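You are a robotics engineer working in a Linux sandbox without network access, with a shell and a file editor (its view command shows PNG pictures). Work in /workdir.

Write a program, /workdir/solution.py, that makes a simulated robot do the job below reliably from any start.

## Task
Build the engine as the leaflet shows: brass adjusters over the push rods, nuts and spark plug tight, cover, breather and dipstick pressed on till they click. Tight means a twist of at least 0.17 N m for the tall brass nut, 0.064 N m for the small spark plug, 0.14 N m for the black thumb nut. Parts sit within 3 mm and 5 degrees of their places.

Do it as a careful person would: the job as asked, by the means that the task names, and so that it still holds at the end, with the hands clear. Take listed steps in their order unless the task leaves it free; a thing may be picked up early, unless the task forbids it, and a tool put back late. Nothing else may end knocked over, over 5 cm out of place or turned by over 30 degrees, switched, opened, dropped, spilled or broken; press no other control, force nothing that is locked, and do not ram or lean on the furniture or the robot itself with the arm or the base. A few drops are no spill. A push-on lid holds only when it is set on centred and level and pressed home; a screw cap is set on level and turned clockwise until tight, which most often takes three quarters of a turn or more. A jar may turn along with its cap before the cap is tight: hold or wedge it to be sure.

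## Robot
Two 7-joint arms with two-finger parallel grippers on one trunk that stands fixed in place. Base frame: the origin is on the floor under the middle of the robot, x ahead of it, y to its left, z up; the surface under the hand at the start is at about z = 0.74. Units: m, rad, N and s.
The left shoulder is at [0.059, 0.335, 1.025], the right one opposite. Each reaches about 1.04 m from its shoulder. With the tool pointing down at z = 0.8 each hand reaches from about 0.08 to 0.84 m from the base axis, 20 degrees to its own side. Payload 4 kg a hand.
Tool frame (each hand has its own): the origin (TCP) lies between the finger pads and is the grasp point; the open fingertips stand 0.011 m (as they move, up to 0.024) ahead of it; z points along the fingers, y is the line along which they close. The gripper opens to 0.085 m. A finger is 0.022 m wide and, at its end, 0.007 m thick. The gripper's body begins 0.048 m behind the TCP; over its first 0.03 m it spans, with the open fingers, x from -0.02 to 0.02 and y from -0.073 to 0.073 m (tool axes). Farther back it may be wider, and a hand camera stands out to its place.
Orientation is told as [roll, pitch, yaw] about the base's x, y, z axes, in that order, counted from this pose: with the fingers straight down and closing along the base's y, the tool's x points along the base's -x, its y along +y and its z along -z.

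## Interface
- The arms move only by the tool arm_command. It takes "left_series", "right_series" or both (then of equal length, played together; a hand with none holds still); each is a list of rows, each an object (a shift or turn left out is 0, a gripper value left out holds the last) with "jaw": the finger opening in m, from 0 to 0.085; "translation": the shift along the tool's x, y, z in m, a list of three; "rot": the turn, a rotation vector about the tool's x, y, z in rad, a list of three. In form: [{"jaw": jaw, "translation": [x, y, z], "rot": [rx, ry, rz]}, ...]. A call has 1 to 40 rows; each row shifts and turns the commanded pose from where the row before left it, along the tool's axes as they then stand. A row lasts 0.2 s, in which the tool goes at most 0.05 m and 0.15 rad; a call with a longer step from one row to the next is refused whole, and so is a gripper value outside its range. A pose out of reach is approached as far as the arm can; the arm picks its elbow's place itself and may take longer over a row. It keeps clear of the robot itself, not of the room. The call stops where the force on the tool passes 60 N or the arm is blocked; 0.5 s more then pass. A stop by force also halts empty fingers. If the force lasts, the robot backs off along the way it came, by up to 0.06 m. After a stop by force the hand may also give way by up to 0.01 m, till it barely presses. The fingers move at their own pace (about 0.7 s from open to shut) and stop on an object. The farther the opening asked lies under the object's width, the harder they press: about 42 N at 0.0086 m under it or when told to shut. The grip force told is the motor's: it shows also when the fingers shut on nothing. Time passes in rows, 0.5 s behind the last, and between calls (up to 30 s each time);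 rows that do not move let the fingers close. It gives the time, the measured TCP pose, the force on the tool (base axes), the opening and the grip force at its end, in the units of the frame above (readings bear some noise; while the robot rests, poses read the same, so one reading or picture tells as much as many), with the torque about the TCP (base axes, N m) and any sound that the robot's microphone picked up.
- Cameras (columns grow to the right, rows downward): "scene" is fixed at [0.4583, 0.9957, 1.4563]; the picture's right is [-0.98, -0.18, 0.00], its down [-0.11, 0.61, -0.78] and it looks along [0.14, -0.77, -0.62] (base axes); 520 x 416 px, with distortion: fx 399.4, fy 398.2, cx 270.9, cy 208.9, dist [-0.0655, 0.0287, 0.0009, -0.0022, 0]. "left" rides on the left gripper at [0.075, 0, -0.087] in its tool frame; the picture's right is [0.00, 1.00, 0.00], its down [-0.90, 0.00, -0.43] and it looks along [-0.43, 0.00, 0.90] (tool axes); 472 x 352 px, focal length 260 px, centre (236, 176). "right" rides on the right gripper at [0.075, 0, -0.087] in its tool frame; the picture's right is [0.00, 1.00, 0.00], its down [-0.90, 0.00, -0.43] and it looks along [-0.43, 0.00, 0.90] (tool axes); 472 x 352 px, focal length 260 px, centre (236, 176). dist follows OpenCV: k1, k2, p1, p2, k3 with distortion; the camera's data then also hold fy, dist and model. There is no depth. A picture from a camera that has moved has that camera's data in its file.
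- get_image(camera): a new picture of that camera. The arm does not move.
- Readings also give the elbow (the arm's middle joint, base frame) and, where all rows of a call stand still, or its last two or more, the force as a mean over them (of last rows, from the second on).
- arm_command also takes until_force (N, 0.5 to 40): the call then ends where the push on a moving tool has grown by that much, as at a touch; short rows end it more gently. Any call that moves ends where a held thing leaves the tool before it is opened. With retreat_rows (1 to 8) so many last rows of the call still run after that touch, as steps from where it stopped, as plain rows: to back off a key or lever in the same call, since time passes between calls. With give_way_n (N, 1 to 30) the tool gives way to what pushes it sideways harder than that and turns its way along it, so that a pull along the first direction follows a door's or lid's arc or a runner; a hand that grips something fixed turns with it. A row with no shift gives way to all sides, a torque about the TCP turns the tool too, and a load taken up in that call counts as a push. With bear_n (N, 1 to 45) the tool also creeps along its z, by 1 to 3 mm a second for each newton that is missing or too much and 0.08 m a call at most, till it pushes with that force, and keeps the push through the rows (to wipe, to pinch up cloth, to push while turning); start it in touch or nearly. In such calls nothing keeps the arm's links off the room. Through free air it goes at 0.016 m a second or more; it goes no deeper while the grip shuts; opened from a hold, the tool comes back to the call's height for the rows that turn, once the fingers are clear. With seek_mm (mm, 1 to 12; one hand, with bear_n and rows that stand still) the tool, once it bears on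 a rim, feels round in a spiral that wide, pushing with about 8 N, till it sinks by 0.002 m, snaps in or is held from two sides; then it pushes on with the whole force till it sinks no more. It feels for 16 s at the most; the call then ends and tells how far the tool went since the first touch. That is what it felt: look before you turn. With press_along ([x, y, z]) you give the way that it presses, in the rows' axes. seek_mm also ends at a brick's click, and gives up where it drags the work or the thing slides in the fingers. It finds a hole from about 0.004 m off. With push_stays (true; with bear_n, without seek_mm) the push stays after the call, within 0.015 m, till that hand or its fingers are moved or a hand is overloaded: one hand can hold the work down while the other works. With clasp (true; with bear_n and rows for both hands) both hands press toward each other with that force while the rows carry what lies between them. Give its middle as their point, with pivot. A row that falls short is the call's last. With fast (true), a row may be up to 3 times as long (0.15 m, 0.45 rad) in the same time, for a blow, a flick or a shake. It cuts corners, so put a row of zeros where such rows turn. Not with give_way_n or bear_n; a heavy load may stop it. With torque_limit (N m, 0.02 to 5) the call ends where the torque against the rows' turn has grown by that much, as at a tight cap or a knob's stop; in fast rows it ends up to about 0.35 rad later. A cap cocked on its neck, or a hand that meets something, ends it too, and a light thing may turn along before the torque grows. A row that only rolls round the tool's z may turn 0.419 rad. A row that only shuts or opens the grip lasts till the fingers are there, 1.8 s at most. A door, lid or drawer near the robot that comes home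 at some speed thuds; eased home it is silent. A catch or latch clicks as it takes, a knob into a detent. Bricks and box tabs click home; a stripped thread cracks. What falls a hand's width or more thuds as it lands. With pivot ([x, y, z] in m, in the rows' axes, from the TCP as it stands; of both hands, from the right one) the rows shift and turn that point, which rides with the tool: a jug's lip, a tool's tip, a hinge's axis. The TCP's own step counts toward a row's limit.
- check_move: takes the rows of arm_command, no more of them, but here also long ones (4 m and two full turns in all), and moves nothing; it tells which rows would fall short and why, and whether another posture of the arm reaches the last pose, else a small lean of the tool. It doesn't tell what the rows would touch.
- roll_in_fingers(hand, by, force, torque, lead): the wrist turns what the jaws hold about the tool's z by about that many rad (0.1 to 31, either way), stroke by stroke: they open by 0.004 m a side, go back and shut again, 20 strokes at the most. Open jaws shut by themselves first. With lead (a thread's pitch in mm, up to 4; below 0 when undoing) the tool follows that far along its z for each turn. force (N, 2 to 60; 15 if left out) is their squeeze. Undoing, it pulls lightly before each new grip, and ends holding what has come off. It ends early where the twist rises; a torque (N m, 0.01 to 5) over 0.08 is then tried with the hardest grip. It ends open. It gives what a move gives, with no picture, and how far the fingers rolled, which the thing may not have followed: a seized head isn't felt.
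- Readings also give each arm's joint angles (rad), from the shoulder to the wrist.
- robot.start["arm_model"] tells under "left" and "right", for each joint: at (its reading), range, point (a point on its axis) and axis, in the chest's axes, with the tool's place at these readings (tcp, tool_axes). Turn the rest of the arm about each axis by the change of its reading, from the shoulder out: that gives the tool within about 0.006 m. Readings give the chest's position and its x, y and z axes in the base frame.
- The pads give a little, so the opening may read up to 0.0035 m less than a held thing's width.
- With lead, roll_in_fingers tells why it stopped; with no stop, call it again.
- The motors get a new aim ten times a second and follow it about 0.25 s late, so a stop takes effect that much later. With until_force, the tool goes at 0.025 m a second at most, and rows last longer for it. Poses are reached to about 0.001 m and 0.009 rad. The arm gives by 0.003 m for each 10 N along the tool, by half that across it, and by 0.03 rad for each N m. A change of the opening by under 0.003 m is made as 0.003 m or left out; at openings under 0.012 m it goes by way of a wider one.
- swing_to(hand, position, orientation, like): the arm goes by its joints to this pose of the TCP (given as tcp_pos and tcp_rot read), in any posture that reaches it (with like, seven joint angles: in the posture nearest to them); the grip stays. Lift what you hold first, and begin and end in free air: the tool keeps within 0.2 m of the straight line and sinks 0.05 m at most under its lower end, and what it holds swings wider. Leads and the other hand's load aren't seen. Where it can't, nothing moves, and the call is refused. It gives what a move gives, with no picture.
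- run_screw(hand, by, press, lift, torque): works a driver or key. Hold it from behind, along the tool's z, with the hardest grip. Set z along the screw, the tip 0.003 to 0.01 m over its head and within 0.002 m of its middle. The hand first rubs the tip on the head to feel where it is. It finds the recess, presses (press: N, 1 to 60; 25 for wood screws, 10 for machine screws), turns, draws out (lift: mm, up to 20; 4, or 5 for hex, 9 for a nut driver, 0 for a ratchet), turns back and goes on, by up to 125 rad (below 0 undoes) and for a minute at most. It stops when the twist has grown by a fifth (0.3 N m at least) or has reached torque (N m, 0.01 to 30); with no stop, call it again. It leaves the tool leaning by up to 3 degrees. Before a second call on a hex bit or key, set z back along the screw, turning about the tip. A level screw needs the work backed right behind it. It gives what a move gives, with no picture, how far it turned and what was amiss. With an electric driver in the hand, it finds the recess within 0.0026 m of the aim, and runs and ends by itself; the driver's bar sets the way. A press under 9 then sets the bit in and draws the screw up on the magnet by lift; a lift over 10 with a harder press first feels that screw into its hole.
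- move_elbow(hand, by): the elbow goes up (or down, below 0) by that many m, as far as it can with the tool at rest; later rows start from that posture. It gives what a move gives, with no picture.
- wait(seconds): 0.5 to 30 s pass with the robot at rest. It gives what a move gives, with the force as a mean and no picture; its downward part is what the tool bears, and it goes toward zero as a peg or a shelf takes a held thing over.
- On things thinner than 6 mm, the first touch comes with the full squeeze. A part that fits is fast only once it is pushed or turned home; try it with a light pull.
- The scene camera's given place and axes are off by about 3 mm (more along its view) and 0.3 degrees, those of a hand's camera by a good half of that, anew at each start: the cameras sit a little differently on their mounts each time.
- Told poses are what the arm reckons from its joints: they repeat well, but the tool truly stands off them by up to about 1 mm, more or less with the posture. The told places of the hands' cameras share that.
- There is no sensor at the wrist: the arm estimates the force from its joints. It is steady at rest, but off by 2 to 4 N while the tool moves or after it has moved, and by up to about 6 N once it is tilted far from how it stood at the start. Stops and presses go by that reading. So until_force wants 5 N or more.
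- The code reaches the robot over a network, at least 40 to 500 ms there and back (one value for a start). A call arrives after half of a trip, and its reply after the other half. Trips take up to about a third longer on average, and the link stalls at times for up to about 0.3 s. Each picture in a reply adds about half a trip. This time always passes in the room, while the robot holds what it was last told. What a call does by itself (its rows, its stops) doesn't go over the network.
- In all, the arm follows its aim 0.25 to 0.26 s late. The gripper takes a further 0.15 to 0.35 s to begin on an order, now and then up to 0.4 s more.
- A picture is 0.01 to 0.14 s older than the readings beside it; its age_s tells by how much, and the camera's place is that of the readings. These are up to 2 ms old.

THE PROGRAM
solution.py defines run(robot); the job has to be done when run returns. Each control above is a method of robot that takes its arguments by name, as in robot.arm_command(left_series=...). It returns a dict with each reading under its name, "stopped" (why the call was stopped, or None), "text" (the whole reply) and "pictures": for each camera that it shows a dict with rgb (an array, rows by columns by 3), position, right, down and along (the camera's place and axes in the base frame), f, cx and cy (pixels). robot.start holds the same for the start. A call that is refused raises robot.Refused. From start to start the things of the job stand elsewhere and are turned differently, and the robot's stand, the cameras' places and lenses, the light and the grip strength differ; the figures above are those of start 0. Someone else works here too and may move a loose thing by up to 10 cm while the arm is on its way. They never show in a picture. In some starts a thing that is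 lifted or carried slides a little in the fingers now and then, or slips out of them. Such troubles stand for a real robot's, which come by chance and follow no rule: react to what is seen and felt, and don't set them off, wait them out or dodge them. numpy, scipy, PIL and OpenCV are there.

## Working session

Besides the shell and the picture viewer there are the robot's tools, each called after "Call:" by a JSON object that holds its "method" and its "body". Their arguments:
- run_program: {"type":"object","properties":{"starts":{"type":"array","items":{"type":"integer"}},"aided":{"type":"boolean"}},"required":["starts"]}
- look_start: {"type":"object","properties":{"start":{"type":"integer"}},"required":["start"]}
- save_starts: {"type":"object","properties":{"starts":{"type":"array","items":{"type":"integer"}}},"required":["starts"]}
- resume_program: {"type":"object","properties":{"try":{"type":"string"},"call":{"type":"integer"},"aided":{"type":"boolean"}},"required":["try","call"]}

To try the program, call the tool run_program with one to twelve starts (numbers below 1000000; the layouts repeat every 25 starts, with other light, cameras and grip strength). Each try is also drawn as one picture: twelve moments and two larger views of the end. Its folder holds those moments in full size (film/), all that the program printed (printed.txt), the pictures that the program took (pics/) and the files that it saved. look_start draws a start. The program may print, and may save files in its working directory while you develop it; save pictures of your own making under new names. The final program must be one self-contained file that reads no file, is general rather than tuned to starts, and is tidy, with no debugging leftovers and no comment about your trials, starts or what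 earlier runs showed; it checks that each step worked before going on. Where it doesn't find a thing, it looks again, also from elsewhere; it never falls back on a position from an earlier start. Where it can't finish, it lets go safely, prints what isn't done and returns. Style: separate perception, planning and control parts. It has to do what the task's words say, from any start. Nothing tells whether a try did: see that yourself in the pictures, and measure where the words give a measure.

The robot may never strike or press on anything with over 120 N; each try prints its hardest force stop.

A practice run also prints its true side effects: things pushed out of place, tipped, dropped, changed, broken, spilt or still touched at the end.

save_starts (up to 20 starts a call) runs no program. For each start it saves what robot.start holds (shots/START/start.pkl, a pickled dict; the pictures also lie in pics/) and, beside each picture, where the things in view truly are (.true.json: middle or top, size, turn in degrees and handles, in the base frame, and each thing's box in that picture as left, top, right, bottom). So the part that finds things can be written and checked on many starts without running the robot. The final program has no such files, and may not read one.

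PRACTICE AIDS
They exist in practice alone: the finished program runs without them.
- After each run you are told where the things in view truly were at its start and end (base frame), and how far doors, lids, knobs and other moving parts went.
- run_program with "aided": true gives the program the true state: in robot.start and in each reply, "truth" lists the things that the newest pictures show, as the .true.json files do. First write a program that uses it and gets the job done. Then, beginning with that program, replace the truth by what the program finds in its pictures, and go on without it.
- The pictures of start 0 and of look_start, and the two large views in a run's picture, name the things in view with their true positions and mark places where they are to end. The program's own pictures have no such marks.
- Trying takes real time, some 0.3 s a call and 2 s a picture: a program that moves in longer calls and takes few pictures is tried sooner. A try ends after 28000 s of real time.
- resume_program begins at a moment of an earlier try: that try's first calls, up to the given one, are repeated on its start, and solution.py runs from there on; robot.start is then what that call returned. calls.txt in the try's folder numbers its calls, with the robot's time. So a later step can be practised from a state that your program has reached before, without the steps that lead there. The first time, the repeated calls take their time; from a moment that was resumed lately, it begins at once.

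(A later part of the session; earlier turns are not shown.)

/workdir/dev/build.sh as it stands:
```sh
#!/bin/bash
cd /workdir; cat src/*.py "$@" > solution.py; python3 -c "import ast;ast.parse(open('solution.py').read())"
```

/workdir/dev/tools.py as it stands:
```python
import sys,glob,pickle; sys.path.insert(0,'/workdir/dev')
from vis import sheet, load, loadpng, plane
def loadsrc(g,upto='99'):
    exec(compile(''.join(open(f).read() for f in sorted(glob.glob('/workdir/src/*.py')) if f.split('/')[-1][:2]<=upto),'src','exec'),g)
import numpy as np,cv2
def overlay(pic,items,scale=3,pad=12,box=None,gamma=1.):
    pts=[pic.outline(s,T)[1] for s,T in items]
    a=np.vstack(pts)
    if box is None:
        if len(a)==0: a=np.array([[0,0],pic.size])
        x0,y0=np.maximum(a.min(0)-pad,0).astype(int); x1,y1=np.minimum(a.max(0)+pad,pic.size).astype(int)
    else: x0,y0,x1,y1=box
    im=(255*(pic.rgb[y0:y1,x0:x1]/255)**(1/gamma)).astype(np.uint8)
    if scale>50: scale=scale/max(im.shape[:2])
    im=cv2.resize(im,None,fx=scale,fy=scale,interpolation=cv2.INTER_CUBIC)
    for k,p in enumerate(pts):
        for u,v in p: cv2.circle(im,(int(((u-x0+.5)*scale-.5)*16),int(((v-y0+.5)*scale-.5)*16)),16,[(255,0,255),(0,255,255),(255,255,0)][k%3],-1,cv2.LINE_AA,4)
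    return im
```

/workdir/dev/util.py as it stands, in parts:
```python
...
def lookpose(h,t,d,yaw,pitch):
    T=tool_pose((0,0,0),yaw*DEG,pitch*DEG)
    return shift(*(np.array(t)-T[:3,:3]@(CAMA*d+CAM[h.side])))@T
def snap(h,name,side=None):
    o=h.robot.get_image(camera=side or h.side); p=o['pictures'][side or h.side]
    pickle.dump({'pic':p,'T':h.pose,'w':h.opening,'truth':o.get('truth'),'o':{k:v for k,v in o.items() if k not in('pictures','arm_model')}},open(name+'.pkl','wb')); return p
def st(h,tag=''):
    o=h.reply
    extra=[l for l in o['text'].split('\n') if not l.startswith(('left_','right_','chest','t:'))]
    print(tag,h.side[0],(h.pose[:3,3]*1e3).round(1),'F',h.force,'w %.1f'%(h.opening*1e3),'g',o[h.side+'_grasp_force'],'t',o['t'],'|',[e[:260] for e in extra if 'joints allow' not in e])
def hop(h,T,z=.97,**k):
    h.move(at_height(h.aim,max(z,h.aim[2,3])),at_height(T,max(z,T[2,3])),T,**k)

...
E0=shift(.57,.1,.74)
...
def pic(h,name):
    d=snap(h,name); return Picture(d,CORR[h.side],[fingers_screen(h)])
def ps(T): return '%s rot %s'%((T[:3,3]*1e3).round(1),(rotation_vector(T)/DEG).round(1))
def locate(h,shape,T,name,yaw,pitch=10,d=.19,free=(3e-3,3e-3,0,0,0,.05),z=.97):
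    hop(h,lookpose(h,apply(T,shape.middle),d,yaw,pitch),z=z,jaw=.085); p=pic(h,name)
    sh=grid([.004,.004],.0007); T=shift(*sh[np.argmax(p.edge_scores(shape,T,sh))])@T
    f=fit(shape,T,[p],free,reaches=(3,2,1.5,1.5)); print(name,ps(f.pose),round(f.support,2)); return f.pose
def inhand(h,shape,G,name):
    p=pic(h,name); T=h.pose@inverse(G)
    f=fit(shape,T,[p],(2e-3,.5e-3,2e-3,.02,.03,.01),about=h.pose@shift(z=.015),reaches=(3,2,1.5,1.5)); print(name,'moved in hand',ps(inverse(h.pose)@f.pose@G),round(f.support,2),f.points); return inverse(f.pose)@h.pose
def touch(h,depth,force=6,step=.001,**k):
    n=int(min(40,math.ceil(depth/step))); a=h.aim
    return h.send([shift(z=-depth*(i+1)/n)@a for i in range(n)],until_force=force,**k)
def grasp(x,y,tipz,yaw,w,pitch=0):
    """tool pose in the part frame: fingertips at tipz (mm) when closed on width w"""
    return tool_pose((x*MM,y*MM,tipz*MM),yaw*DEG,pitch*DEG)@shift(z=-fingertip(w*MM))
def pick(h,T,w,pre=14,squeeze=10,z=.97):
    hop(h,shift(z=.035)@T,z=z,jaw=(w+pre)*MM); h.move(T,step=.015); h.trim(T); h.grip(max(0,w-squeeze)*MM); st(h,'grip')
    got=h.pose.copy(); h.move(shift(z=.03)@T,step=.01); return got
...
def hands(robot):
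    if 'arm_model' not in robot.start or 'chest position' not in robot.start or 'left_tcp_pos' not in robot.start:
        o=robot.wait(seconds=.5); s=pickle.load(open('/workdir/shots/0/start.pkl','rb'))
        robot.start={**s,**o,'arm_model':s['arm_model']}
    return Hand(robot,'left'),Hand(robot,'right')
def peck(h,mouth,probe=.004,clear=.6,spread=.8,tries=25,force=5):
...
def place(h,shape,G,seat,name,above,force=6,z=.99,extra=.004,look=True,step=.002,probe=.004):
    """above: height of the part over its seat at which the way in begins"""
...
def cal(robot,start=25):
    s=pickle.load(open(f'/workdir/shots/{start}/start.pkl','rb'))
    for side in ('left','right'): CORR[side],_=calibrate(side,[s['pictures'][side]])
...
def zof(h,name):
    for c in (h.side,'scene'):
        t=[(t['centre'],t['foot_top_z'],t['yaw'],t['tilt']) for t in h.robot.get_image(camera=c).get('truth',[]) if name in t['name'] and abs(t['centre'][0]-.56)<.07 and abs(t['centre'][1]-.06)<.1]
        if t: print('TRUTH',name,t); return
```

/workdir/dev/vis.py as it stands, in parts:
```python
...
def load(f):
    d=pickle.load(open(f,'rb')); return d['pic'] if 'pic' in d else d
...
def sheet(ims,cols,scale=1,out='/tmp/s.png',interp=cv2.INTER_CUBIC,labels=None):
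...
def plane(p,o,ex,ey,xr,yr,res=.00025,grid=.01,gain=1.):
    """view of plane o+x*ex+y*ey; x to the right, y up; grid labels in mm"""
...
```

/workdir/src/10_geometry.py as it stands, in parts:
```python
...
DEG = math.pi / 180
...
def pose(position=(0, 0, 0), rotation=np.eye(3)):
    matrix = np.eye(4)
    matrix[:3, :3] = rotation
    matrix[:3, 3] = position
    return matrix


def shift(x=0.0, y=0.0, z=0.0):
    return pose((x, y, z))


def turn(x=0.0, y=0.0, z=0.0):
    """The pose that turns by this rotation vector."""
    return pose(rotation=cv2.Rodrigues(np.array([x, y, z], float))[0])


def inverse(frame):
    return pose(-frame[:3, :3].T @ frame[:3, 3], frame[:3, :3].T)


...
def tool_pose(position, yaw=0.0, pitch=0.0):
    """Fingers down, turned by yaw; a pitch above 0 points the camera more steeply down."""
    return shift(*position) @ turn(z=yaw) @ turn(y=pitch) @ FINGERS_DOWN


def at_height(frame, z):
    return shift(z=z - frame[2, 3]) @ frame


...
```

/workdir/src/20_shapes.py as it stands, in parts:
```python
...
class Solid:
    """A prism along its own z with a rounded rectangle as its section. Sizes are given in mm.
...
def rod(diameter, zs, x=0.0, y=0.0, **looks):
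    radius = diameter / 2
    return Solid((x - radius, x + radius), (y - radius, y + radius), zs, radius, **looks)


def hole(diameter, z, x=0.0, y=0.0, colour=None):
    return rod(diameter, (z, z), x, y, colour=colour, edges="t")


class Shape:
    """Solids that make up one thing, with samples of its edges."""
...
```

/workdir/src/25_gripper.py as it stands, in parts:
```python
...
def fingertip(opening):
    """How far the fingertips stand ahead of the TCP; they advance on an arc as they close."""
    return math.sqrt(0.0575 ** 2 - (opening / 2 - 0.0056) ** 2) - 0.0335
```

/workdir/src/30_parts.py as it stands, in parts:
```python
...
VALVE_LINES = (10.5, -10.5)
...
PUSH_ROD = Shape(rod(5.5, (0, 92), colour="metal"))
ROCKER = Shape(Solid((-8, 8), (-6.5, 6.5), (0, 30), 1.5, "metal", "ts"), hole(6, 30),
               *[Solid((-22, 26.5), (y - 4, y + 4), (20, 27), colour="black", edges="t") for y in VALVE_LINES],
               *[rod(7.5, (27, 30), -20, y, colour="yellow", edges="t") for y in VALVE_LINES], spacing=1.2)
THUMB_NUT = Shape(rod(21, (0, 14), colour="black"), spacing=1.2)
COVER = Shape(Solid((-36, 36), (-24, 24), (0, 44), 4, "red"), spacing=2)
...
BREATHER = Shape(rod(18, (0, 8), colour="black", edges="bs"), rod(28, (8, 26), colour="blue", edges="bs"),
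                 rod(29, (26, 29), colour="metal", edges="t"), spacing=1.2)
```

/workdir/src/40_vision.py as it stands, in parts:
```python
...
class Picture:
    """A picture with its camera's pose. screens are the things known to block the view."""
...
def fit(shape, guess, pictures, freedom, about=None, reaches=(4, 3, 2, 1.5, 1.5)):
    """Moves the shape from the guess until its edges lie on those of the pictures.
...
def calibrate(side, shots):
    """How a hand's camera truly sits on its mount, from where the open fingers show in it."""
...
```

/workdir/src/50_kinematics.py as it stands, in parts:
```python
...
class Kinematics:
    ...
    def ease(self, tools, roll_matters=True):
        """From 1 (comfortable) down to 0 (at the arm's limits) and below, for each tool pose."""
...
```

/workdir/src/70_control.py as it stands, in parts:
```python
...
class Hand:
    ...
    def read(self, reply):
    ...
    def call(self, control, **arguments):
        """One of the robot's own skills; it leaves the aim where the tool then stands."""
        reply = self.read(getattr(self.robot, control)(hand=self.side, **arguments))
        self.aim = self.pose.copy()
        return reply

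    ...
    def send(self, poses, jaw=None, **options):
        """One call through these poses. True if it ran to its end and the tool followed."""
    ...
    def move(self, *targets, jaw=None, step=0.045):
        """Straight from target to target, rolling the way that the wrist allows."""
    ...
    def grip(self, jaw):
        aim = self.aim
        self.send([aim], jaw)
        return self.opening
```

Call:
{"method": "resume_program", "body": {"try": "runs/025_start25", "call": 277, "aided": true}}

```text
start 25: the program ran to its end; ended at 1053 s after 52 calls; force stops 0; side effects: none; picture: runs/026_start25/film.png
truly, at the start (base frame, m): cam follower middle [0.645, -0.145, 0.754], turned 8.0 degrees; push rod middle [0.7, -0.241, 0.791], turned -90.0 degrees; push rod middle [0.7, -0.283, 0.791], turned -90.0 degrees; yellow base gasket middle [0.696, 0.338, 0.753], turned -87.0 degrees; cylinder barrel middle [0.387, 0.252, 0.768], turned 81.0 degrees; copper head gasket middle [0.702, 0.474, 0.753], turned -94.0 degrees; finned cylinder head middle [0.385, 0.512, 0.774], turned 133.0 degrees; rocker assembly middle [0.574, -0.331, 0.756], turned -54.0 degrees; tall brass nut middle [0.588, -0.218, 0.751], turned 94.0 degrees; tall brass nut middle [0.744, -0.042, 0.751], turned -145.0 degrees; tall brass nut middle [0.636, -0.405, 0.751], turned -138.0 degrees; tall brass nut middle [0.738, 0.092, 0.751], turned -175.0 degrees; small spark plug middle [0.7, -0.199, 0.78], turned -90.0 degrees; black thumb nut middle [0.715, 0.002, 0.747], turned -7.0 degrees; red rocker cover middle [0.836, -0.054, 0.762], turned 60.0 degrees; blue breather middle [0.414, -0.179, 0.754], turned -19.0 degrees
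truly, at the end (base frame, m): cylinder barrel middle [0.563, 0.1, 0.849], turned -90.0 degrees; finned cylinder head middle [0.562, 0.1, 0.913], turned -90.0 degrees; rocker assembly middle [0.574, -0.331, 0.756], turned -54.0 degrees; tall brass nut middle [0.54, 0.06, 0.92], turned 8.0 degrees; tall brass nut middle [0.744, -0.042, 0.751], turned -145.0 degrees; tall brass nut middle [0.636, -0.405, 0.751], turned -138.0 degrees; tall brass nut middle [0.738, 0.092, 0.751], turned -175.0 degrees; small spark plug middle [0.599, 0.1, 0.927], turned 41.0 degrees; black thumb nut middle [0.715, 0.002, 0.747], turned -7.0 degrees; red rocker cover middle [0.836, -0.054, 0.762], turned 60.0 degrees; blue breather middle [0.414, -0.179, 0.754], turned -19.0 degrees; yellow dipstick middle [0.562, -0.1, 0.749], turned -22.0 degrees
rod0 [ 700.3 -241.3  745. ] rot [ 0.  -0.4  0. ] 0.58
grip r [ 700.  -241.7  846.7] F [ 0.  -1.4 -0.8] w 5.9 g 41.0 t 975.5 | []
rod0h moved in hand [ 0.  -0.5  0.5] rot [-0.4 -0.4 -0. ] 0.57 121
 peck 0 [ 1.  -0.6 -3.1]
rod0 at [-0.3  0.1 15.1] rot [ 0.1  0.3 -0.1] [1.2 0.2 0.9]
TRUTH rod [([0.526, 0.11, 0.877], [0.831, 0.924], -90.0, 1)]
rod1 [ 703.7 -286.8  745. ] rot [ 0.  -0.2  0. ] 0.58
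grip r [ 702.1 -287.8  846.9] F [-2.5 -0.8  0.1] w 5.9 g 40.6 t 1007.5 | []
rod1h moved in hand [ 0.3 -0.6  0.1] rot [ 0.8  0.3 -0. ] 0.7 120
 peck 0 [ 1.2  0.8 -0.4] peck 1 [ 0.1 -0.5 -6.9]
rod1 at [ 0.7 -2.4 15. ] rot [-0.2 -0.3 -0.3] [ 0.3 -1.2  1.4]
TRUTH rod [([0.526, 0.11, 0.877], [0.831, 0.924], -90.0, 1), ([0.526, 0.09, 0.877], [0.831, 0.924], -102.0, 1)]
[ 574. -331.  740.] rot [ 0.  0. 36.]
```

```bash
cd /workdir
cat > /tmp/a.py <<'E'
import sys; sys.path.insert(0,'/workdir/dev')
from tools import *
loadsrc(globals(),'40')
s=pickle.load(open('shots/25/start.pkl','rb')); C,_=calibrate('right',[s['pictures']['right']])
ims=[]
for k in range(5):
    d=load(f'runs/026_start25/rocker_{k}.pkl'); p=Picture(d,C); ims.append(overlay(p,[(ROCKER,shift(1,1,1))],4.2,box=(176,116,296,236),gamma=1.5))
d=load(f'runs/026_start25/rocker_0.pkl'); p=Picture(d,C);d=dict(d,position=p.eye,right=p.camera[:3,0],down=p.camera[:3,1],along=p.camera[:3,2],cx=d['cx']-.5,cy=d['cy']-.5)
T=shift(.574,-.331,.74)@turn(z=36*DEG)
ims.append(plane(d,(.574,-.331,.768),T[:3,0],T[:3,1],(-.03,.03),(-.03,.03),.00012,gain=1.5))
sheet(ims,3)
E
python /tmp/a.py
```

```text
(no output)
```

View /tmp/s.png

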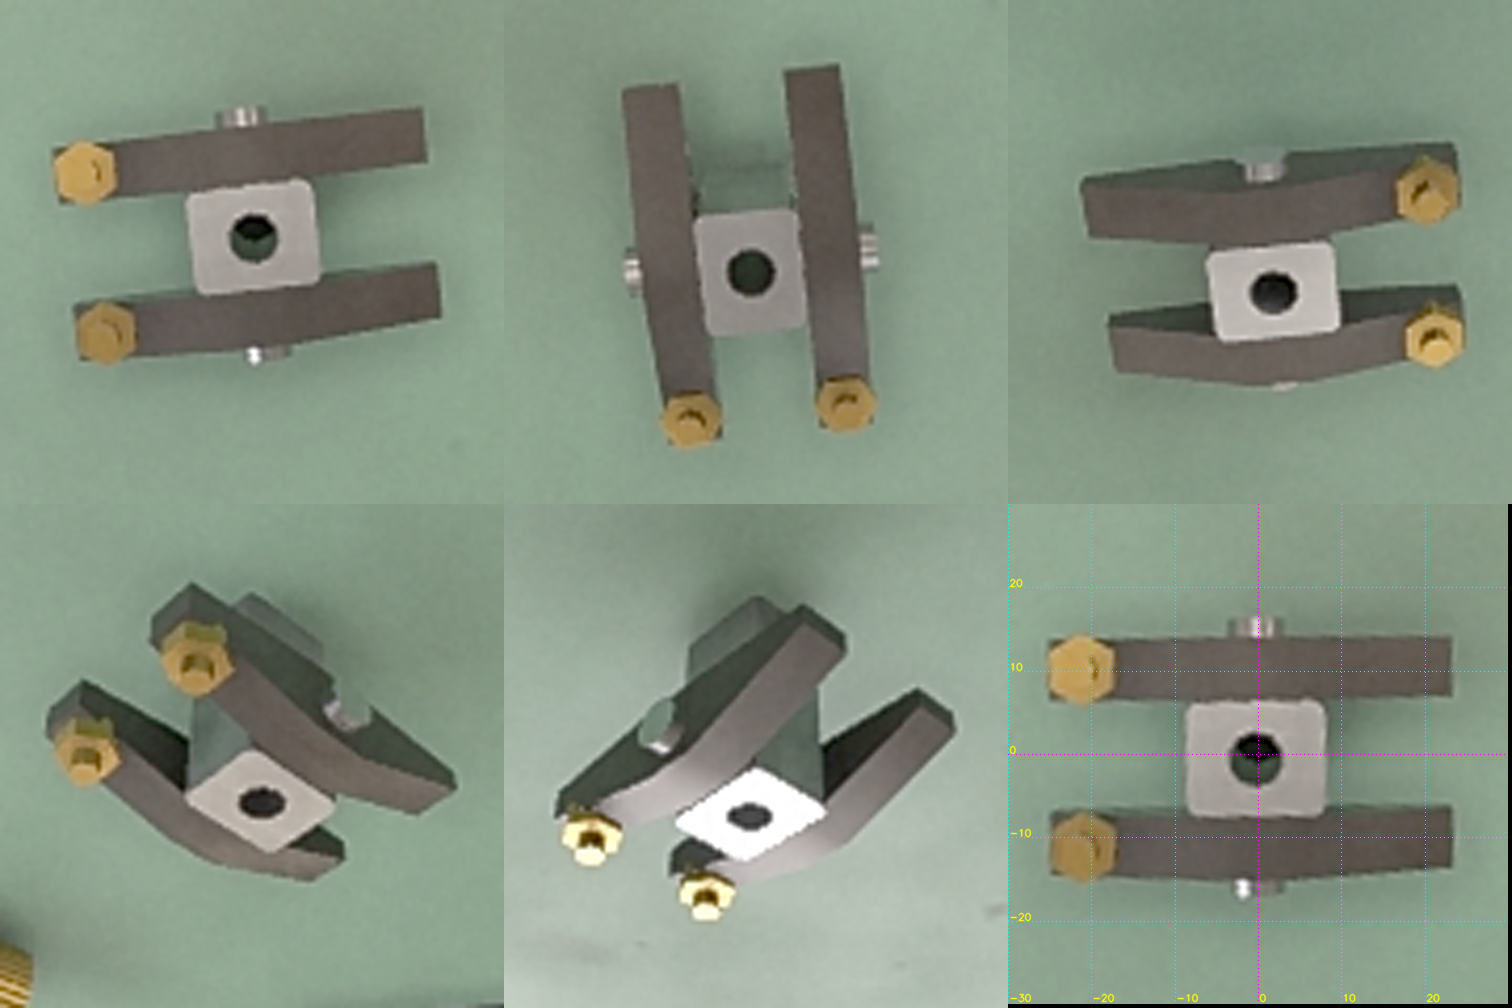

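```bash
cd /workdir; tail -1 runs/026_start25/calls.txt; python - <<'E'
s=open('src/30_parts.py').read()
i=s.index('ROCKER ='); j=s.index('THUMB_NUT =')
s=s[:i]+'''ROCKER = Shape(Solid((-8, 8), (-6.6, 6.6), (0, 30), 1.5, "metal", "t"), hole(6, 30),
               *[Solid((-24.8, 23.3), (y - 3.5, y + 3.5), (20, 27), colour="black", edges="t") for y in VALVE_LINES],
               *[rod(7.5, (27, 29), -21, y, colour="yellow", edges="t") for y in VALVE_LINES], spacing=1.2)
'''+s[j:]
open('src/30_parts.py','w').write(s)
E
cat > dev/ex14.py <<'E'
def views(h,name,c,d=.15,z=.9,vs=((-60,20),(-150,10),(-240,0),(-10,-20),(-100,-25))):
    for k,(yaw,pitch) in enumerate(vs):
        T=lookpose(h,c,d,yaw,pitch)
        if h.kinematics.ease([T,at_height(T,max(z,T[2,3]))]).min()>0: hop(h,T,z=z,jaw=.085); snap(h,f'{name}_{k}')
def run(robot):
    L,R=hands(robot); cal(robot)
    H=E0@shift(-.0006,0,0)
    P=locate(R,ROCKER,shift(.574,-.331,.74)@turn(z=36*DEG),'rocker',-144,10,.16,z=.88)
    G=grasp(0,0,19,-180,29); got=pick(R,P@G,29,pre=12,z=.88); G=inverse(P)@got; pic(R,'rockerh0')
    R.move(tool_pose((.5,-.1,1.0),-180*DEG))
    place(R,ROCKER,G,H@shift(-.022,0,.165),'rocker',.043,z=1.01,step=.002)
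    R.grip(.036); zof(R,'rocker'); R.move(at_height(R.aim,1.0)); pic(R,'rockerd'); R.move(tool_pose((.5,-.15,1.0),-90*DEG))
    views(R,'thumb',(.715,.002,.75),z=.95,vs=((-60,20),(-150,10),(-10,-20),(-100,-25)))
    P=locate(R,THUMB_NUT,shift(.715,.002,.74),'thumb',-90,10,.16,z=.95,free=(3e-3,3e-3,0,0,0,0))
    G=grasp(0,0,3,-90,21); got=pick(R,P@G,21,pre=12,z=.9); G=inverse(P)@got
    R.move(at_height(R.aim,.95),tool_pose((.55,-.05,1.0),-90*DEG)); G=turn(z=-90*DEG)@G
    seat=H@shift(-.022,0,.195); hop(R,shift(z=.025)@seat@G,z=1.0); G=inhand(R,THUMB_NUT,G,'thumbh')
    peck(R,shift(z=.013)@seat@G,.003); touch(R,.012,5); print(ps(inverse(seat)@R.pose@inverse(G)))
    R.grip(.03); zof(R,'thumb')
    for k in range(6):
        o=R.call('roll_in_fingers',by=15,lead=1.0,torque=.25); st(R,'roll'); zof(R,'thumb')
        if 'stopped' in o['text']: break
    for tq in (.25,.35,.5):
        o=R.call('roll_in_fingers',by=2,lead=1.0,torque=tq); st(R,'roll %g'%tq); zof(R,'thumb')
    R.move(at_height(R.aim,1.01)); R.move(tool_pose((.5,-.15,1.0),-90*DEG))
E
dev/build.sh dev/util.py dev/ex14.py
```

```text
329 1053.1 s get_image
```

Call:
{"method": "resume_program", "body": {"try": "runs/026_start25", "call": 329, "aided": true}}

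```text
start 25: the program crashed; ended at 1149 s after 58 calls; force stops 0; side effects: none; picture: runs/027_start25/film.png
truly, at the start (base frame, m): cam follower middle [0.645, -0.145, 0.754], turned 8.0 degrees; push rod middle [0.7, -0.241, 0.791], turned -90.0 degrees; push rod middle [0.7, -0.283, 0.791], turned -90.0 degrees; yellow base gasket middle [0.696, 0.338, 0.753], turned -87.0 degrees; cylinder barrel middle [0.387, 0.252, 0.768], turned 81.0 degrees; copper head gasket middle [0.702, 0.474, 0.753], turned -94.0 degrees; finned cylinder head middle [0.385, 0.512, 0.774], turned 133.0 degrees; rocker assembly middle [0.574, -0.331, 0.756], turned -54.0 degrees; tall brass nut middle [0.588, -0.218, 0.751], turned 94.0 degrees; tall brass nut middle [0.744, -0.042, 0.751], turned -145.0 degrees; tall brass nut middle [0.636, -0.405, 0.751], turned -138.0 degrees; tall brass nut middle [0.738, 0.092, 0.751], turned -175.0 degrees; small spark plug middle [0.7, -0.199, 0.78], turned -90.0 degrees; black thumb nut middle [0.715, 0.002, 0.747], turned -7.0 degrees; red rocker cover middle [0.836, -0.054, 0.762], turned 60.0 degrees; blue breather middle [0.414, -0.179, 0.754], turned -19.0 degrees
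truly, at the end (base frame, m): cam follower middle [0.527, 0.11, 0.817], turned 8.0 degrees; cam follower middle [0.527, 0.089, 0.817], turned 56.0 degrees; yellow base gasket middle [0.563, 0.101, 0.821], turned -90.0 degrees; cylinder barrel middle [0.563, 0.1, 0.849], turned -90.0 degrees; copper head gasket middle [0.563, 0.1, 0.878], turned -90.0 degrees; finned cylinder head middle [0.562, 0.1, 0.913], turned -90.0 degrees; rocker assembly middle [0.547, 0.1, 0.921], turned -90.0 degrees; tall brass nut middle [0.54, 0.06, 0.92], turned 8.0 degrees; tall brass nut middle [0.744, -0.042, 0.751], turned -145.0 degrees; tall brass nut middle [0.636, -0.405, 0.751], turned -138.0 degrees; tall brass nut middle [0.738, 0.092, 0.751], turned -175.0 degrees; small spark plug middle [0.599, 0.1, 0.927], turned 41.0 degrees; black thumb nut middle [0.715, 0.002, 0.747], turned -7.0 degrees; red rocker cover middle [0.836, -0.054, 0.762], turned 60.0 degrees; blue breather middle [0.414, -0.179, 0.754], turned -19.0 degrees; yellow dipstick middle [0.562, -0.1, 0.749], turned -22.0 degrees
rocker [ 573.4 -331.5  740. ] rot [ 0.   0.  36.6] 0.62
grip r [ 573.9 -331.5  782.4] F [0.2 0.6 0.8] w 28.4 g 35.0 t 1064.7 | []
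rockerh moved in hand [-0.2  0.6 -1.2] rot [ 0.2  0.3 -0.1] 0.62 253
 peck 0 [1.1 0.3 0.9] peck 1 [-0.8  0.3 -0.1] peck 2 [ 0.5 -0.4  0.9] peck 3 [-0.6 -0.3 -0.3] peck 4 [0.8 0.9 0.8] peck 5 [-0.7 -0.  -0.1] peck 6 [0.1 1.2 1. ] peck 7 [0.8 0.1 1. ] peck 8 [-0.6 -0.  -0.3] peck 9 [ 0.3 -0.4  0.9] peck 10 [-0.8 -0.2 -0.3] peck 11 [0.1 1.8 1. ] peck 12 [0.3 0.4 0.8] peck 13 [ 0.  -1.3  1. ] peck 14 [-0.7  0.9  1. ] peck 15 [-1.2 -0.8 -4.2]
rocker at [-1.3 -1.1  0.9] rot [-0.3  0.   0.3] [0.9 0.5 3.5]
TRUTH rocker [([0.547, 0.1, 0.921], [0.905, 0.937], -90.0, 1)]
thumb [714.2   1.5 740. ] rot [0. 0. 0.] 0.6
Traceback (most recent call last):
  File "solution.py", line 785, in run
    G=grasp(0,0,3,-90,21); got=pick(R,P@G,21,pre=12,z=.9); G=inverse(P)@got
                               ~~~~^^^^^^^^^^^^^^^^^^^^^^
  File "solution.py", line 704, in pick
    hop(h,shift(z=.035)@T,z=z,jaw=(w+pre)*MM); h.move(T,step=.015); h.trim(T); h.grip(max(0,w-squeeze)*MM); st(h,'grip')
    ~~~^^^^^^^^^^^^^^^^^^^^^^^^^^^^^^^^^^^^^^
  File "solution.py", line 680, in hop
    h.move(at_height(h.aim,max(z,h.aim[2,3])),at_height(T,max(z,T[2,3])),T,**k)
    ~~~~~~^^^^^^^^^^^^^^^^^^^^^^^^^^^^^^^^^^^^^^^^^^^^^^^^^^^^^^^^^^^^^^^^^^^^^
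  File "solution.py", line 648, in move
    self.follow(poses, jaw)
    ~~~~~~~~~~~^^^^^^^^^^^^
  File "solution.py", line 636, in follow
    raise Trouble(f"the {self.side} arm fell short: {self.reply['stopped']}")
<run_path>.Trouble: the right arm fell short: None
```

```bash
cd /workdir; tail -12 runs/027_start25/calls.txt | tr '\n' ';'; python - <<'E'
s=open('dev/ex14.py').read()
i=s.index("    P=locate(R,ROCKER"); j=s.index("    seat=H@shift(-.022,0,.195)")
s=s[:i]+"""    P=shift(.7145,.0018,.74)
    G=grasp(0,0,5,-150,21,20); T=P@G; R.move(shift(z=.04)@T,jaw=.033); R.move(T,step=.015); R.grip(.01); st(R,'grip'); G=inverse(P)@R.pose; R.move(shift(z=.1)@T)
    R.move(tool_pose((.65,-.05,.99),-150*DEG,20*DEG))
"""+s[j:]
s=s.replace("R.grip(.03); zof(R,'thumb')","R.grip(.03); zof(R,'thumb'); z=(R.pose@inverse(G))[2,3]; R.move(shift(z=.03)@R.aim); T=at_height(seat,z)@grasp(0,0,3,-180,21); R.move(shift(z=.03)@T); R.move(T,step=.01)")
open('dev/ex14.py','w').write(s)
E
dev/build.sh dev/util.py dev/ex14.py
```

```text
376 1126.1 s arm_command;377 1126.2 s get_image;378 1127.5 s arm_command;379 1127.6 s get_image;380 1130.8 s arm_command;381 1135.0 s arm_command;382 1135.1 s get_image;383 1141.2 s arm_command;384 1141.3 s get_image;385 1146.4 s arm_command;386 1146.5 s get_image;387 1148.8 s arm_command;
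```

Call:
{"method": "resume_program", "body": {"try": "runs/027_start25", "call": 386, "aided": true}}

```text
start 25: the program ran to its end; ended at 1417 s after 45 calls; force stops 0; side effects: none; picture: runs/028_start25/film.png
truly, at the start (base frame, m): cam follower middle [0.645, -0.145, 0.754], turned 8.0 degrees; push rod middle [0.7, -0.241, 0.791], turned -90.0 degrees; push rod middle [0.7, -0.283, 0.791], turned -90.0 degrees; yellow base gasket middle [0.696, 0.338, 0.753], turned -87.0 degrees; cylinder barrel middle [0.387, 0.252, 0.768], turned 81.0 degrees; copper head gasket middle [0.702, 0.474, 0.753], turned -94.0 degrees; finned cylinder head middle [0.385, 0.512, 0.774], turned 133.0 degrees; rocker assembly middle [0.574, -0.331, 0.756], turned -54.0 degrees; tall brass nut middle [0.588, -0.218, 0.751], turned 94.0 degrees; tall brass nut middle [0.744, -0.042, 0.751], turned -145.0 degrees; tall brass nut middle [0.636, -0.405, 0.751], turned -138.0 degrees; tall brass nut middle [0.738, 0.092, 0.751], turned -175.0 degrees; small spark plug middle [0.7, -0.199, 0.78], turned -90.0 degrees; black thumb nut middle [0.715, 0.002, 0.747], turned -7.0 degrees; red rocker cover middle [0.836, -0.054, 0.762], turned 60.0 degrees; blue breather middle [0.414, -0.179, 0.754], turned -19.0 degrees
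truly, at the end (base frame, m): cylinder barrel middle [0.563, 0.1, 0.849], turned -90.0 degrees; finned cylinder head middle [0.562, 0.1, 0.913], turned -90.0 degrees; rocker assembly middle [0.547, 0.1, 0.921], turned -90.0 degrees; tall brass nut middle [0.54, 0.06, 0.92], turned 8.0 degrees; tall brass nut middle [0.744, -0.042, 0.751], turned -145.0 degrees; tall brass nut middle [0.636, -0.405, 0.751], turned -138.0 degrees; tall brass nut middle [0.738, 0.092, 0.751], turned -175.0 degrees; small spark plug middle [0.599, 0.1, 0.927], turned 41.0 degrees; black thumb nut middle [0.547, 0.1, 0.944], turned -38.0 degrees; red rocker cover middle [0.836, -0.054, 0.762], turned 60.0 degrees; blue breather middle [0.414, -0.179, 0.754], turned -19.0 degrees; yellow dipstick middle [0.562, -0.1, 0.749], turned -22.0 degrees
grip r [708.   -2.1 767.9] F [ 1.2 -0.9 -0.4] w 21.5 g 43.0 t 1152.1 | []
thumbh moved in hand [ 0.7 -0.1 -1.4] rot [-0.  -1.2 -0. ] 0.72 100
 peck 0 [-0.1 -0.3 -0.1] peck 1 [-0.  -0.2  0.2] peck 2 [0.4 0.6 1.2] peck 3 [-0.8  0.2 -0.3] peck 4 [ 0.5 -0.   0.6] peck 5 [ 0.8 -0.9  1.2] peck 6 [-0.6  0.1 -0. ] peck 7 [-0.   1.7  1.1] peck 8 [-1.  -1.1 -2.6]
[-1.3 -0.3  9.6] rot [ 0.1  0.2 -0. ]
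TRUTH thumb [([0.547, 0.1, 0.95], [0.943, 0.957], -5.0, 0)]
roll r [546.5  99.6 968.8] F [ 0.7 -0.8 -0.9] w 32.3 g 0.1 t 1253.4 | ['fingers rolled: 14.835', 'strokes: 6']
TRUTH thumb [([0.547, 0.1, 0.948], [0.941, 0.955], -132.0, 0)]
roll r [546.9 100.  966.1] F [1.3 0.7 0.4] w 32.3 g 0.1 t 1324.6 | ['fingers rolled: 14.992', 'strokes: 6']
TRUTH thumb [([0.547, 0.1, 0.945], [0.938, 0.952], 89.0, 0)]
roll r [546.8  99.7 965.6] F [ 0.1  1.1 -0.4] w 32.3 g 0.2 t 1375.7 | ['fingers rolled: 7.924', 'strokes: 5', 'stopped: the twist at the wrist rose to the torque asked for']
TRUTH thumb [([0.547, 0.1, 0.944], [0.937, 0.951], -17.0, 0)]
roll 0.25 r [546.8  99.8 965.5] F [ 1.7  0.7 -0.8] w 32.3 g 0.1 t 1387.8 | ['fingers rolled: 0.035', 'strokes: 2', 'stopped: the twist at the wrist rose to the torque asked for']
TRUTH thumb [([0.547, 0.1, 0.944], [0.937, 0.951], -24.0, 0)]
roll 0.35 r [546.8  99.8 965.6] F [ 0.9  0.8 -1.1] w 32.3 g 0.0 t 1399.3 | ['fingers rolled: 0.035', 'strokes: 2', 'stopped: the twist at the wrist rose to the torque asked for']
TRUTH thumb [([0.547, 0.1, 0.944], [0.937, 0.951], -29.0, 0)]
roll 0.5 r [547.   99.7 965.4] F [ 1.8  0.  -0.3] w 32.7 g 0.0 t 1410.3 | ['fingers rolled: 2.007', 'strokes: 2']
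TRUTH thumb [([0.547, 0.1, 0.944], [0.937, 0.951], -38.0, 0)]
```

```bash
cd /workdir
tail -1 runs/028_start25/calls.txt; cat >> dev/util.py <<'E'
def views(h,name,c,d=.15,z=.9,vs=((-60,20),(-150,10),(-240,0),(-10,-20),(-100,-25))):
    for k,(yaw,pitch) in enumerate(vs):
        T=lookpose(h,c,d,yaw,pitch)
        if h.kinematics.ease([T,at_height(T,max(z,T[2,3]))]).min()>0: hop(h,T,z=z,jaw=.085); snap(h,f'{name}_{k}')
def press(h,x,y,top,yaw,name,force=30):
    T=tool_pose((x,y,top),yaw*DEG)@shift(z=-fingertip(0)); hop(h,shift(z=.006)@T,z=top+.06,jaw=0)
    touch(h,.012,5); st(h,'touch %.1f'%((h.pose[2,3]-T[2,3])*1e3))
    for f in (10,20,30,40):
        h.send([h.aim]*5,bear_n=f); st(h,'bear %d %.1f'%(f,(h.pose[2,3]-T[2,3])*1e3)); zof(h,name)
        if 'click' in h.reply['text']: print([k for k in h.reply if not k.startswith(('left','right','chest'))]); break
    h.move(shift(z=.05)@T); zof(h,name)
E
sed -i 's/abs(t\[.centre.\]\[1\]-.06)<.1\]/abs(t["centre"][1]-.06)<.09]/' dev/util.py
cat > dev/ex15.py <<'E'
def run(robot):
    L,R=hands(robot); cal(robot)
    H=E0@shift(-.0006,0,0)
    views(R,'breather',(.414,-.179,.755),vs=((-60,20),(-150,10),(-240,0),(-10,-20),(-100,-25),(-190,-30)))
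    P=locate(R,BREATHER,shift(.414,-.179,.74),'breather',-90,10,.16,z=.9,free=(3e-3,3e-3,0,0,0,0))
    G=grasp(0,0,12,-90,28); got=pick(R,P@G,28,pre=12,z=.88); G=inverse(P)@got; G=turn(z=-90*DEG)@G
    seat=E0@shift(.03,-.108,.068); hop(R,shift(z=.025)@seat@G,z=.91); G=inhand(R,BREATHER,G,'breatherh')
    peck(R,shift(z=.012)@seat@G,.003); touch(R,.012,5); print(ps(inverse(seat)@R.pose@inverse(G)))
    R.grip(.036); zof(R,'breather'); z=(R.pose@inverse(G))[2,3]; R.move(shift(z=.04)@R.aim)
    press(R,.6,-.008,z+.029,-180,'breather')
    views(R,'dip',(.562,-.1,.75),z=.88,vs=((-60,20),(-150,10),(-240,0),(-10,-20),(-100,-25),(-180,-20)))
    R.move(at_height(R.aim,.95),tool_pose([.4,-.35,1.05],-90*DEG))
    P=shift(.836,-.054,.74)@turn(z=150*DEG)
    G=grasp(0,0,31,0,48,35); T=P@G; print(L.kinematics.ease([T]))
    L.move(tool_pose((.6,.15,1.08),150*DEG,35*DEG),at_height(shift(-.03,.02)@T,1.0),T@shift(z=-.05),jaw=.064); 
    p=pic(L,'cover0'); f=fit(COVER,P,[p],(3e-3,3e-3,0,0,0,.05)); print(ps(f.pose),f.support); P=f.pose; T=P@G
    L.move(T,step=.015); L.grip(.038); st(L,'grip'); G=inverse(P)@L.pose; L.move(shift(z=.03)@T,at_height(shift(-.04,.02)@T,1.03))
    seat=H@shift(-.022,0,.173)@turn(z=180*DEG); L.move(shift(z=.06)@seat@G); G=inhand(L,COVER,G,'coverh')
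    L.move(shift(z=.015)@seat@G,step=.008); touch(L,.02,5); st(L); print(ps(inverse(seat)@L.pose@inverse(G)))
E
dev/build.sh dev/util.py dev/ex15.py
```

```text
431 1416.9 s arm_command
```

Call:
{"method": "resume_program", "body": {"try": "runs/028_start25", "call": 431, "aided": true}}

```text
start 25: the program crashed; ended at 1539 s after 73 calls; force stops 0; side effects: te breather is still touched; te head is still touched; picture: runs/029_start25/film.png
truly, at the start (base frame, m): cam follower middle [0.645, -0.145, 0.754], turned 8.0 degrees; push rod middle [0.7, -0.241, 0.791], turned -90.0 degrees; push rod middle [0.7, -0.283, 0.791], turned -90.0 degrees; yellow base gasket middle [0.696, 0.338, 0.753], turned -87.0 degrees; cylinder barrel middle [0.387, 0.252, 0.768], turned 81.0 degrees; copper head gasket middle [0.702, 0.474, 0.753], turned -94.0 degrees; finned cylinder head middle [0.385, 0.512, 0.774], turned 133.0 degrees; rocker assembly middle [0.574, -0.331, 0.756], turned -54.0 degrees; tall brass nut middle [0.588, -0.218, 0.751], turned 94.0 degrees; tall brass nut middle [0.744, -0.042, 0.751], turned -145.0 degrees; tall brass nut middle [0.636, -0.405, 0.751], turned -138.0 degrees; tall brass nut middle [0.738, 0.092, 0.751], turned -175.0 degrees; small spark plug middle [0.7, -0.199, 0.78], turned -90.0 degrees; black thumb nut middle [0.715, 0.002, 0.747], turned -7.0 degrees; red rocker cover middle [0.836, -0.054, 0.762], turned 60.0 degrees; blue breather middle [0.414, -0.179, 0.754], turned -19.0 degrees
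truly, at the end (base frame, m): yellow base gasket middle [0.563, 0.101, 0.821], turned -90.0 degrees; cylinder barrel middle [0.563, 0.1, 0.849], turned -90.0 degrees; copper head gasket middle [0.564, 0.1, 0.878], turned -90.0 degrees; finned cylinder head middle [0.562, 0.1, 0.913], turned -90.0 degrees; rocker assembly middle [0.547, 0.1, 0.921], turned -90.0 degrees; tall brass nut middle [0.54, 0.06, 0.92], turned 9.0 degrees; tall brass nut middle [0.744, -0.042, 0.751], turned -145.0 degrees; tall brass nut middle [0.636, -0.405, 0.751], turned -138.0 degrees; tall brass nut middle [0.738, 0.092, 0.751], turned -175.0 degrees; small spark plug middle [0.599, 0.1, 0.927], turned 41.0 degrees; black thumb nut middle [0.547, 0.1, 0.944], turned -38.0 degrees; red rocker cover middle [0.836, -0.054, 0.762], turned 60.0 degrees; blue breather middle [0.602, -0.007, 0.836], turned -109.0 degrees; yellow dipstick middle [0.562, -0.1, 0.749], turned -22.0 degrees; leaflet middle [0.904, 0.324, 0.873], turned -95.0 degrees
breather [ 413.8 -179.3  740. ] rot [0. 0. 0.] 0.69
grip r [ 414.1 -179.5  775.3] F [0.7 0.4 1.6] w 28.4 g 36.9 t 1459.9 | []
breatherh moved in hand [-0.6  0.1  0. ] rot [ 0.4 -0.5 -0. ] 0.7 123
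 peck 0 [ 0.9 -0.6  0.1] peck 1 [ 0.1 -0.5 -0.4] peck 2 [-0.2 -0.6  0.2] peck 3 [-0.4  0.   1.8] peck 4 [-0.2  0.2  1.6] peck 5 [0.8 0.4 2.3] peck 6 [0.2 0.2 2.4] peck 7 [-0.2  0.7  1.9] peck 8 [-0.5 -1.1 -1.4] peck 9 [-1.6  0.3  1.9] peck 10 [-0.7 -0.4  0.8] peck 11 [-0.4  0.3  2.3] peck 12 [0.3 0.5 2.1] peck 13 [ 1.2 -0.3  1.8] peck 14 [1.2 0.1 1.5] peck 15 [ 0.  -0.1  1.7] peck 16 [-0.5  0.6  1.5] peck 17 [ 0.1 -0.4  0.6] peck 18 [ 0.3 -0.9  1.2] peck 19 [0.4 0.1 1.1] peck 20 [0.6 0.2 1.2] peck 21 [0.2 0.7 0.8] peck 22 [-0.7 -1.1 -1.6] peck 23 [-0.1  0.5  2.3] peck 24 [0.6 0.6 1.8]Traceback (most recent call last):
  File "<frozen runpy>", line 203, in _run_module_as_main
  File "<frozen runpy>", line 88, in _run_code
  File "solution.py", line 789, in run
    peck(R,shift(z=.012)@seat@G,.003); touch(R,.012,5); print(ps(inverse(seat)@R.pose@inverse(G)))
    ~~~~^^^^^^^^^^^^^^^^^^^^^^^^^^^^^
  File "solution.py", line 726, in peck
    raise Trouble('no way in')
<run_path>.Trouble: no way in
```

```bash
cd /workdir; grep -n get_image runs/029_start25/calls.txt | tail -3 | tr '\n' ';'; python - <<'E'
s=open('dev/ex15.py').read()
s=s.replace("G=turn(z=-90*DEG)@G","G=turn(z=-160*DEG)@G").replace("press(R,.6,-.008,z+.029,-180,'breather')","press(R,.6,-.008,z+.029,-270,'breather')")
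s=s.replace("    views(R,'breather',(.414,-.179,.755),vs=((-60,20),(-150,10),(-240,0),(-10,-20),(-100,-25),(-190,-30)))\n","")
s=s.replace("    views(R,'dip',","    R.move(tool_pose((.55,-.12,.92),-200*DEG))\n    views(R,'dip',").replace("z=.88,vs=((-60,20),(-150,10),(-240,0),(-10,-20),(-100,-25),(-180,-20))","z=.93,vs=((-200,10),(-270,-10),(-240,-25),(-320,0))")
open('dev/ex15.py','w').write(s)
s=open('dev/util.py').read()
s=s.replace("hop(h,shift(z=.006)@T,z=top+.06,jaw=0)","hop(h,shift(z=.006)@T,z=top+.05,jaw=0)").replace('abs(t["centre"][1]-.06)<.09]','abs(t["centre"][1]-.06)<.1]')
open('dev/util.py','w').write(s)
E
dev/build.sh dev/util.py dev/ex15.py
```

```text
443:443 1447.0 s get_image;445:445 1452.0 s get_image;454:454 1465.7 s get_image;
```

Call:
{"method": "resume_program", "body": {"try": "runs/028_start25", "call": 431, "aided": true}}

```text
start 25: the program crashed; ended at 1478 s after 42 calls; force stops 0; side effects: none; picture: runs/030_start25/film.png
truly, at the start (base frame, m): cam follower middle [0.645, -0.145, 0.754], turned 8.0 degrees; push rod middle [0.7, -0.241, 0.791], turned -90.0 degrees; push rod middle [0.7, -0.283, 0.791], turned -90.0 degrees; yellow base gasket middle [0.696, 0.338, 0.753], turned -87.0 degrees; cylinder barrel middle [0.387, 0.252, 0.768], turned 81.0 degrees; copper head gasket middle [0.702, 0.474, 0.753], turned -94.0 degrees; finned cylinder head middle [0.385, 0.512, 0.774], turned 133.0 degrees; rocker assembly middle [0.574, -0.331, 0.756], turned -54.0 degrees; tall brass nut middle [0.588, -0.218, 0.751], turned 94.0 degrees; tall brass nut middle [0.744, -0.042, 0.751], turned -145.0 degrees; tall brass nut middle [0.636, -0.405, 0.751], turned -138.0 degrees; tall brass nut middle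 [0.738, 0.092, 0.751], turned -175.0 degrees; small spark plug middle [0.7, -0.199, 0.78], turned -90.0 degrees; black thumb nut middle [0.715, 0.002, 0.747], turned -7.0 degrees; red rocker cover middle [0.836, -0.054, 0.762], turned 60.0 degrees; blue breather middle [0.414, -0.179, 0.754], turned -19.0 degrees
truly, at the end (base frame, m): yellow base gasket middle [0.563, 0.101, 0.821], turned -90.0 degrees; cylinder barrel middle [0.563, 0.1, 0.849], turned -90.0 degrees; finned cylinder head middle [0.562, 0.1, 0.913], turned -90.0 degrees; rocker assembly middle [0.547, 0.1, 0.921], turned -90.0 degrees; tall brass nut middle [0.54, 0.06, 0.92], turned 8.0 degrees; tall brass nut middle [0.744, -0.042, 0.751], turned -145.0 degrees; tall brass nut middle [0.636, -0.405, 0.751], turned -138.0 degrees; tall brass nut middle [0.738, 0.092, 0.751], turned -175.0 degrees; small spark plug middle [0.599, 0.1, 0.927], turned 41.0 degrees; black thumb nut middle [0.547, 0.1, 0.944], turned -38.0 degrees; red rocker cover middle [0.836, -0.054, 0.762], turned 60.0 degrees; blue breather middle [0.6, -0.008, 0.824], turned -179.0 degrees; yellow dipstick middle [0.562, -0.1, 0.749], turned -22.0 degrees; leaflet middle [0.904, 0.324, 0.873], turned -95.0 degrees
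breather [ 414.  -179.1  740. ] rot [0. 0. 0.] 0.65
grip r [ 413.8 -179.2  774.7] F [ 0.8  1.3 -0.1] w 28.4 g 37.4 t 1428.1 | []
breatherh moved in hand [-0.5  0.3  0.2] rot [ 0.4 -0.5 -0. ] 0.69 127
 peck 0 [ 0.3  0.1 -1.7] peck 1 [-0.6 -0.5 -1.9] peck 2 [ 0.1  0.2 -1.4] peck 3 [-0.5  0.7 -1.1] peck 4 [ 0.6 -0.7 -0.9] peck 5 [ 1.2  0.4 -1. ] peck 6 [ 0.7  0.9 -1.6] peck 7 [-0.8 -0.3 -2. ]
[-0.6  0.3  3.1] rot [ 0.3 -0.3 -0.3]
TRUTH breather [([0.6, -0.008, 0.826], [0.811, 0.84], -179.0, 0)]
touch 0.6 r [600.2  -8.1 864.2] F [0.8 1.  1.2] w 0.0 g 34.4 t 1469.2 | ["stopped in row 10 (right hand): the force on the tool changed by as much as was asked; the commanded pose now lies on the row's line, as far along as the tool got"]
bear 10 0.4 r [600.5  -8.  864. ] F [-0.7  0.4 10.2] w 0.0 g 33.0 t 1470.8 | []
TRUTH breather [([0.6, -0.008, 0.826], [0.811, 0.84], -179.0, 0)]
bear 20 -0.9 r [600.5  -8.1 862.7] F [-4.2 -2.  19. ] w 0.0 g 33.5 t 1472.6 | ['heard: snap']
TRUTH breather [([0.6, -0.008, 0.824], [0.81, 0.839], -179.0, 0)]
bear 30 -0.9 r [600.4  -8.1 862.7] F [-7.  -3.8 29.8] w 0.0 g 32.7 t 1474.4 | []
TRUTH breather [([0.6, -0.008, 0.824], [0.81, 0.839], -179.0, 0)]
bear 40 -1.0 r [600.4  -8.1 862.6] F [-10.4  -5.7  39.5] w 0.0 g 33.2 t 1476.2 | []
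TRUTH breather [([0.6, -0.008, 0.824], [0.81, 0.839], -179.0, 0)]
Traceback (most recent call last):
  File "solution.py", line 790, in run
    press(R,.6,-.008,z+.029,-270,'breather')
    ~~~~~^^^^^^^^^^^^^^^^^^^^^^^^^^^^^^^^^^^
  File "solution.py", line 781, in press
    h.move(shift(z=.05)@T); zof(h,name)
    ~~~~~~^^^^^^^^^^^^^^^^
  File "solution.py", line 648, in move
    self.follow(poses, jaw)
    ~~~~~~~~~~~^^^^^^^^^^^^
  File "solution.py", line 636, in follow
    raise Trouble(f"the {self.side} arm fell short: {self.reply['stopped']}")
<run_path>.Trouble: the right arm fell short: None
```

```bash
cd /workdir; tail -5 runs/030_start25/calls.txt | tr '\n' ';'; python - <<'E'
s=open('dev/ex15.py').read()
i=s.index("    P=locate(R,BREATHER"); j=s.index("    R.move(tool_pose((.55,-.12,.92)")
s=s[:i]+"    st(R); R.send([R.aim]*3); st(R,'still'); a=R.aim; R.send([shift(z=.02)@a]*2); st(R,'up 20'); R.move(at_height(R.aim,.92))\n"+s[j:]
open('dev/ex15.py','w').write(s)
E
dev/build.sh dev/util.py dev/ex15.py
```

```text
469 1474.4 s arm_command;470 1474.5 s get_image;471 1476.2 s arm_command;472 1476.2 s get_image;473 1477.5 s arm_command;
```

Call:
{"method": "resume_program", "body": {"try": "runs/030_start25", "call": 471, "aided": true}}

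```text
start 25: the program ran to its end; ended at 1519 s after 21 calls; force stops 0; side effects: te cover is still touched; picture: runs/031_start25/film.png
truly, at the start (base frame, m): cam follower middle [0.645, -0.145, 0.754], turned 8.0 degrees; push rod middle [0.7, -0.241, 0.791], turned -90.0 degrees; push rod middle [0.7, -0.283, 0.791], turned -90.0 degrees; yellow base gasket middle [0.696, 0.338, 0.753], turned -87.0 degrees; cylinder barrel middle [0.387, 0.252, 0.768], turned 81.0 degrees; copper head gasket middle [0.702, 0.474, 0.753], turned -94.0 degrees; finned cylinder head middle [0.385, 0.512, 0.774], turned 133.0 degrees; rocker assembly middle [0.574, -0.331, 0.756], turned -54.0 degrees; tall brass nut middle [0.588, -0.218, 0.751], turned 94.0 degrees; tall brass nut middle [0.744, -0.042, 0.751], turned -145.0 degrees; tall brass nut middle [0.636, -0.405, 0.751], turned -138.0 degrees; tall brass nut middle [0.738, 0.092, 0.751], turned -175.0 degrees; small spark plug middle [0.7, -0.199, 0.78], turned -90.0 degrees; black thumb nut middle [0.715, 0.002, 0.747], turned -7.0 degrees; red rocker cover middle [0.836, -0.054, 0.762], turned 60.0 degrees; blue breather middle [0.414, -0.179, 0.754], turned -19.0 degrees
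truly, at the end (base frame, m): cylinder barrel middle [0.563, 0.1, 0.849], turned -90.0 degrees; finned cylinder head middle [0.562, 0.1, 0.913], turned -90.0 degrees; tall brass nut middle [0.744, -0.042, 0.751], turned -145.0 degrees; tall brass nut middle [0.636, -0.405, 0.751], turned -138.0 degrees; tall brass nut middle [0.738, 0.092, 0.751], turned -175.0 degrees; small spark plug middle [0.599, 0.1, 0.927], turned 41.0 degrees; red rocker cover middle [0.548, 0.1, 0.939], turned 90.0 degrees; blue breather middle [0.6, -0.008, 0.824], turned -179.0 degrees; yellow dipstick middle [0.562, -0.1, 0.749], turned -22.0 degrees; leaflet middle [0.904, 0.324, 0.873], turned -95.0 degrees
 r [600.3  -7.9 862.7] F [-10.4  -5.7  39.5] w 0.0 g 32.6 t 1476.2 | []
still r [600.4  -7.9 862.7] F [-10.3  -5.6  39.3] w 0.0 g 32.6 t 1477.6 | []
up 20 r [600.2  -7.8 862.8] F [-0.9 -0.6 13.7] w 0.0 g 32.8 t 1478.6 | []
[0.81805186]
[835.4 -54.9 740. ] rot [  0.    0.  149.9] 0.4626089955055846
grip l [825.5 -48.9 787.8] F [-1.1 -0.1 -1.6] w 47.9 g 39.4 t 1506.8 | []
coverh moved in hand [-2.2 -0.2  2.5] rot [-0.2 -0.2  0.1] 0.86 100
 l [535.7 100.  964.9] F [-2.2 -0.7 -3.7] w 47.9 g 39.5 t 1518.9 | ["stopped in row 17 (left hand): the force on the tool changed by as much as was asked; the commanded pose now lies on the row's line, as far along as the tool got"]
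[0.9 0.1 0.7] rot [ 0.  -0.5  0. ]
```

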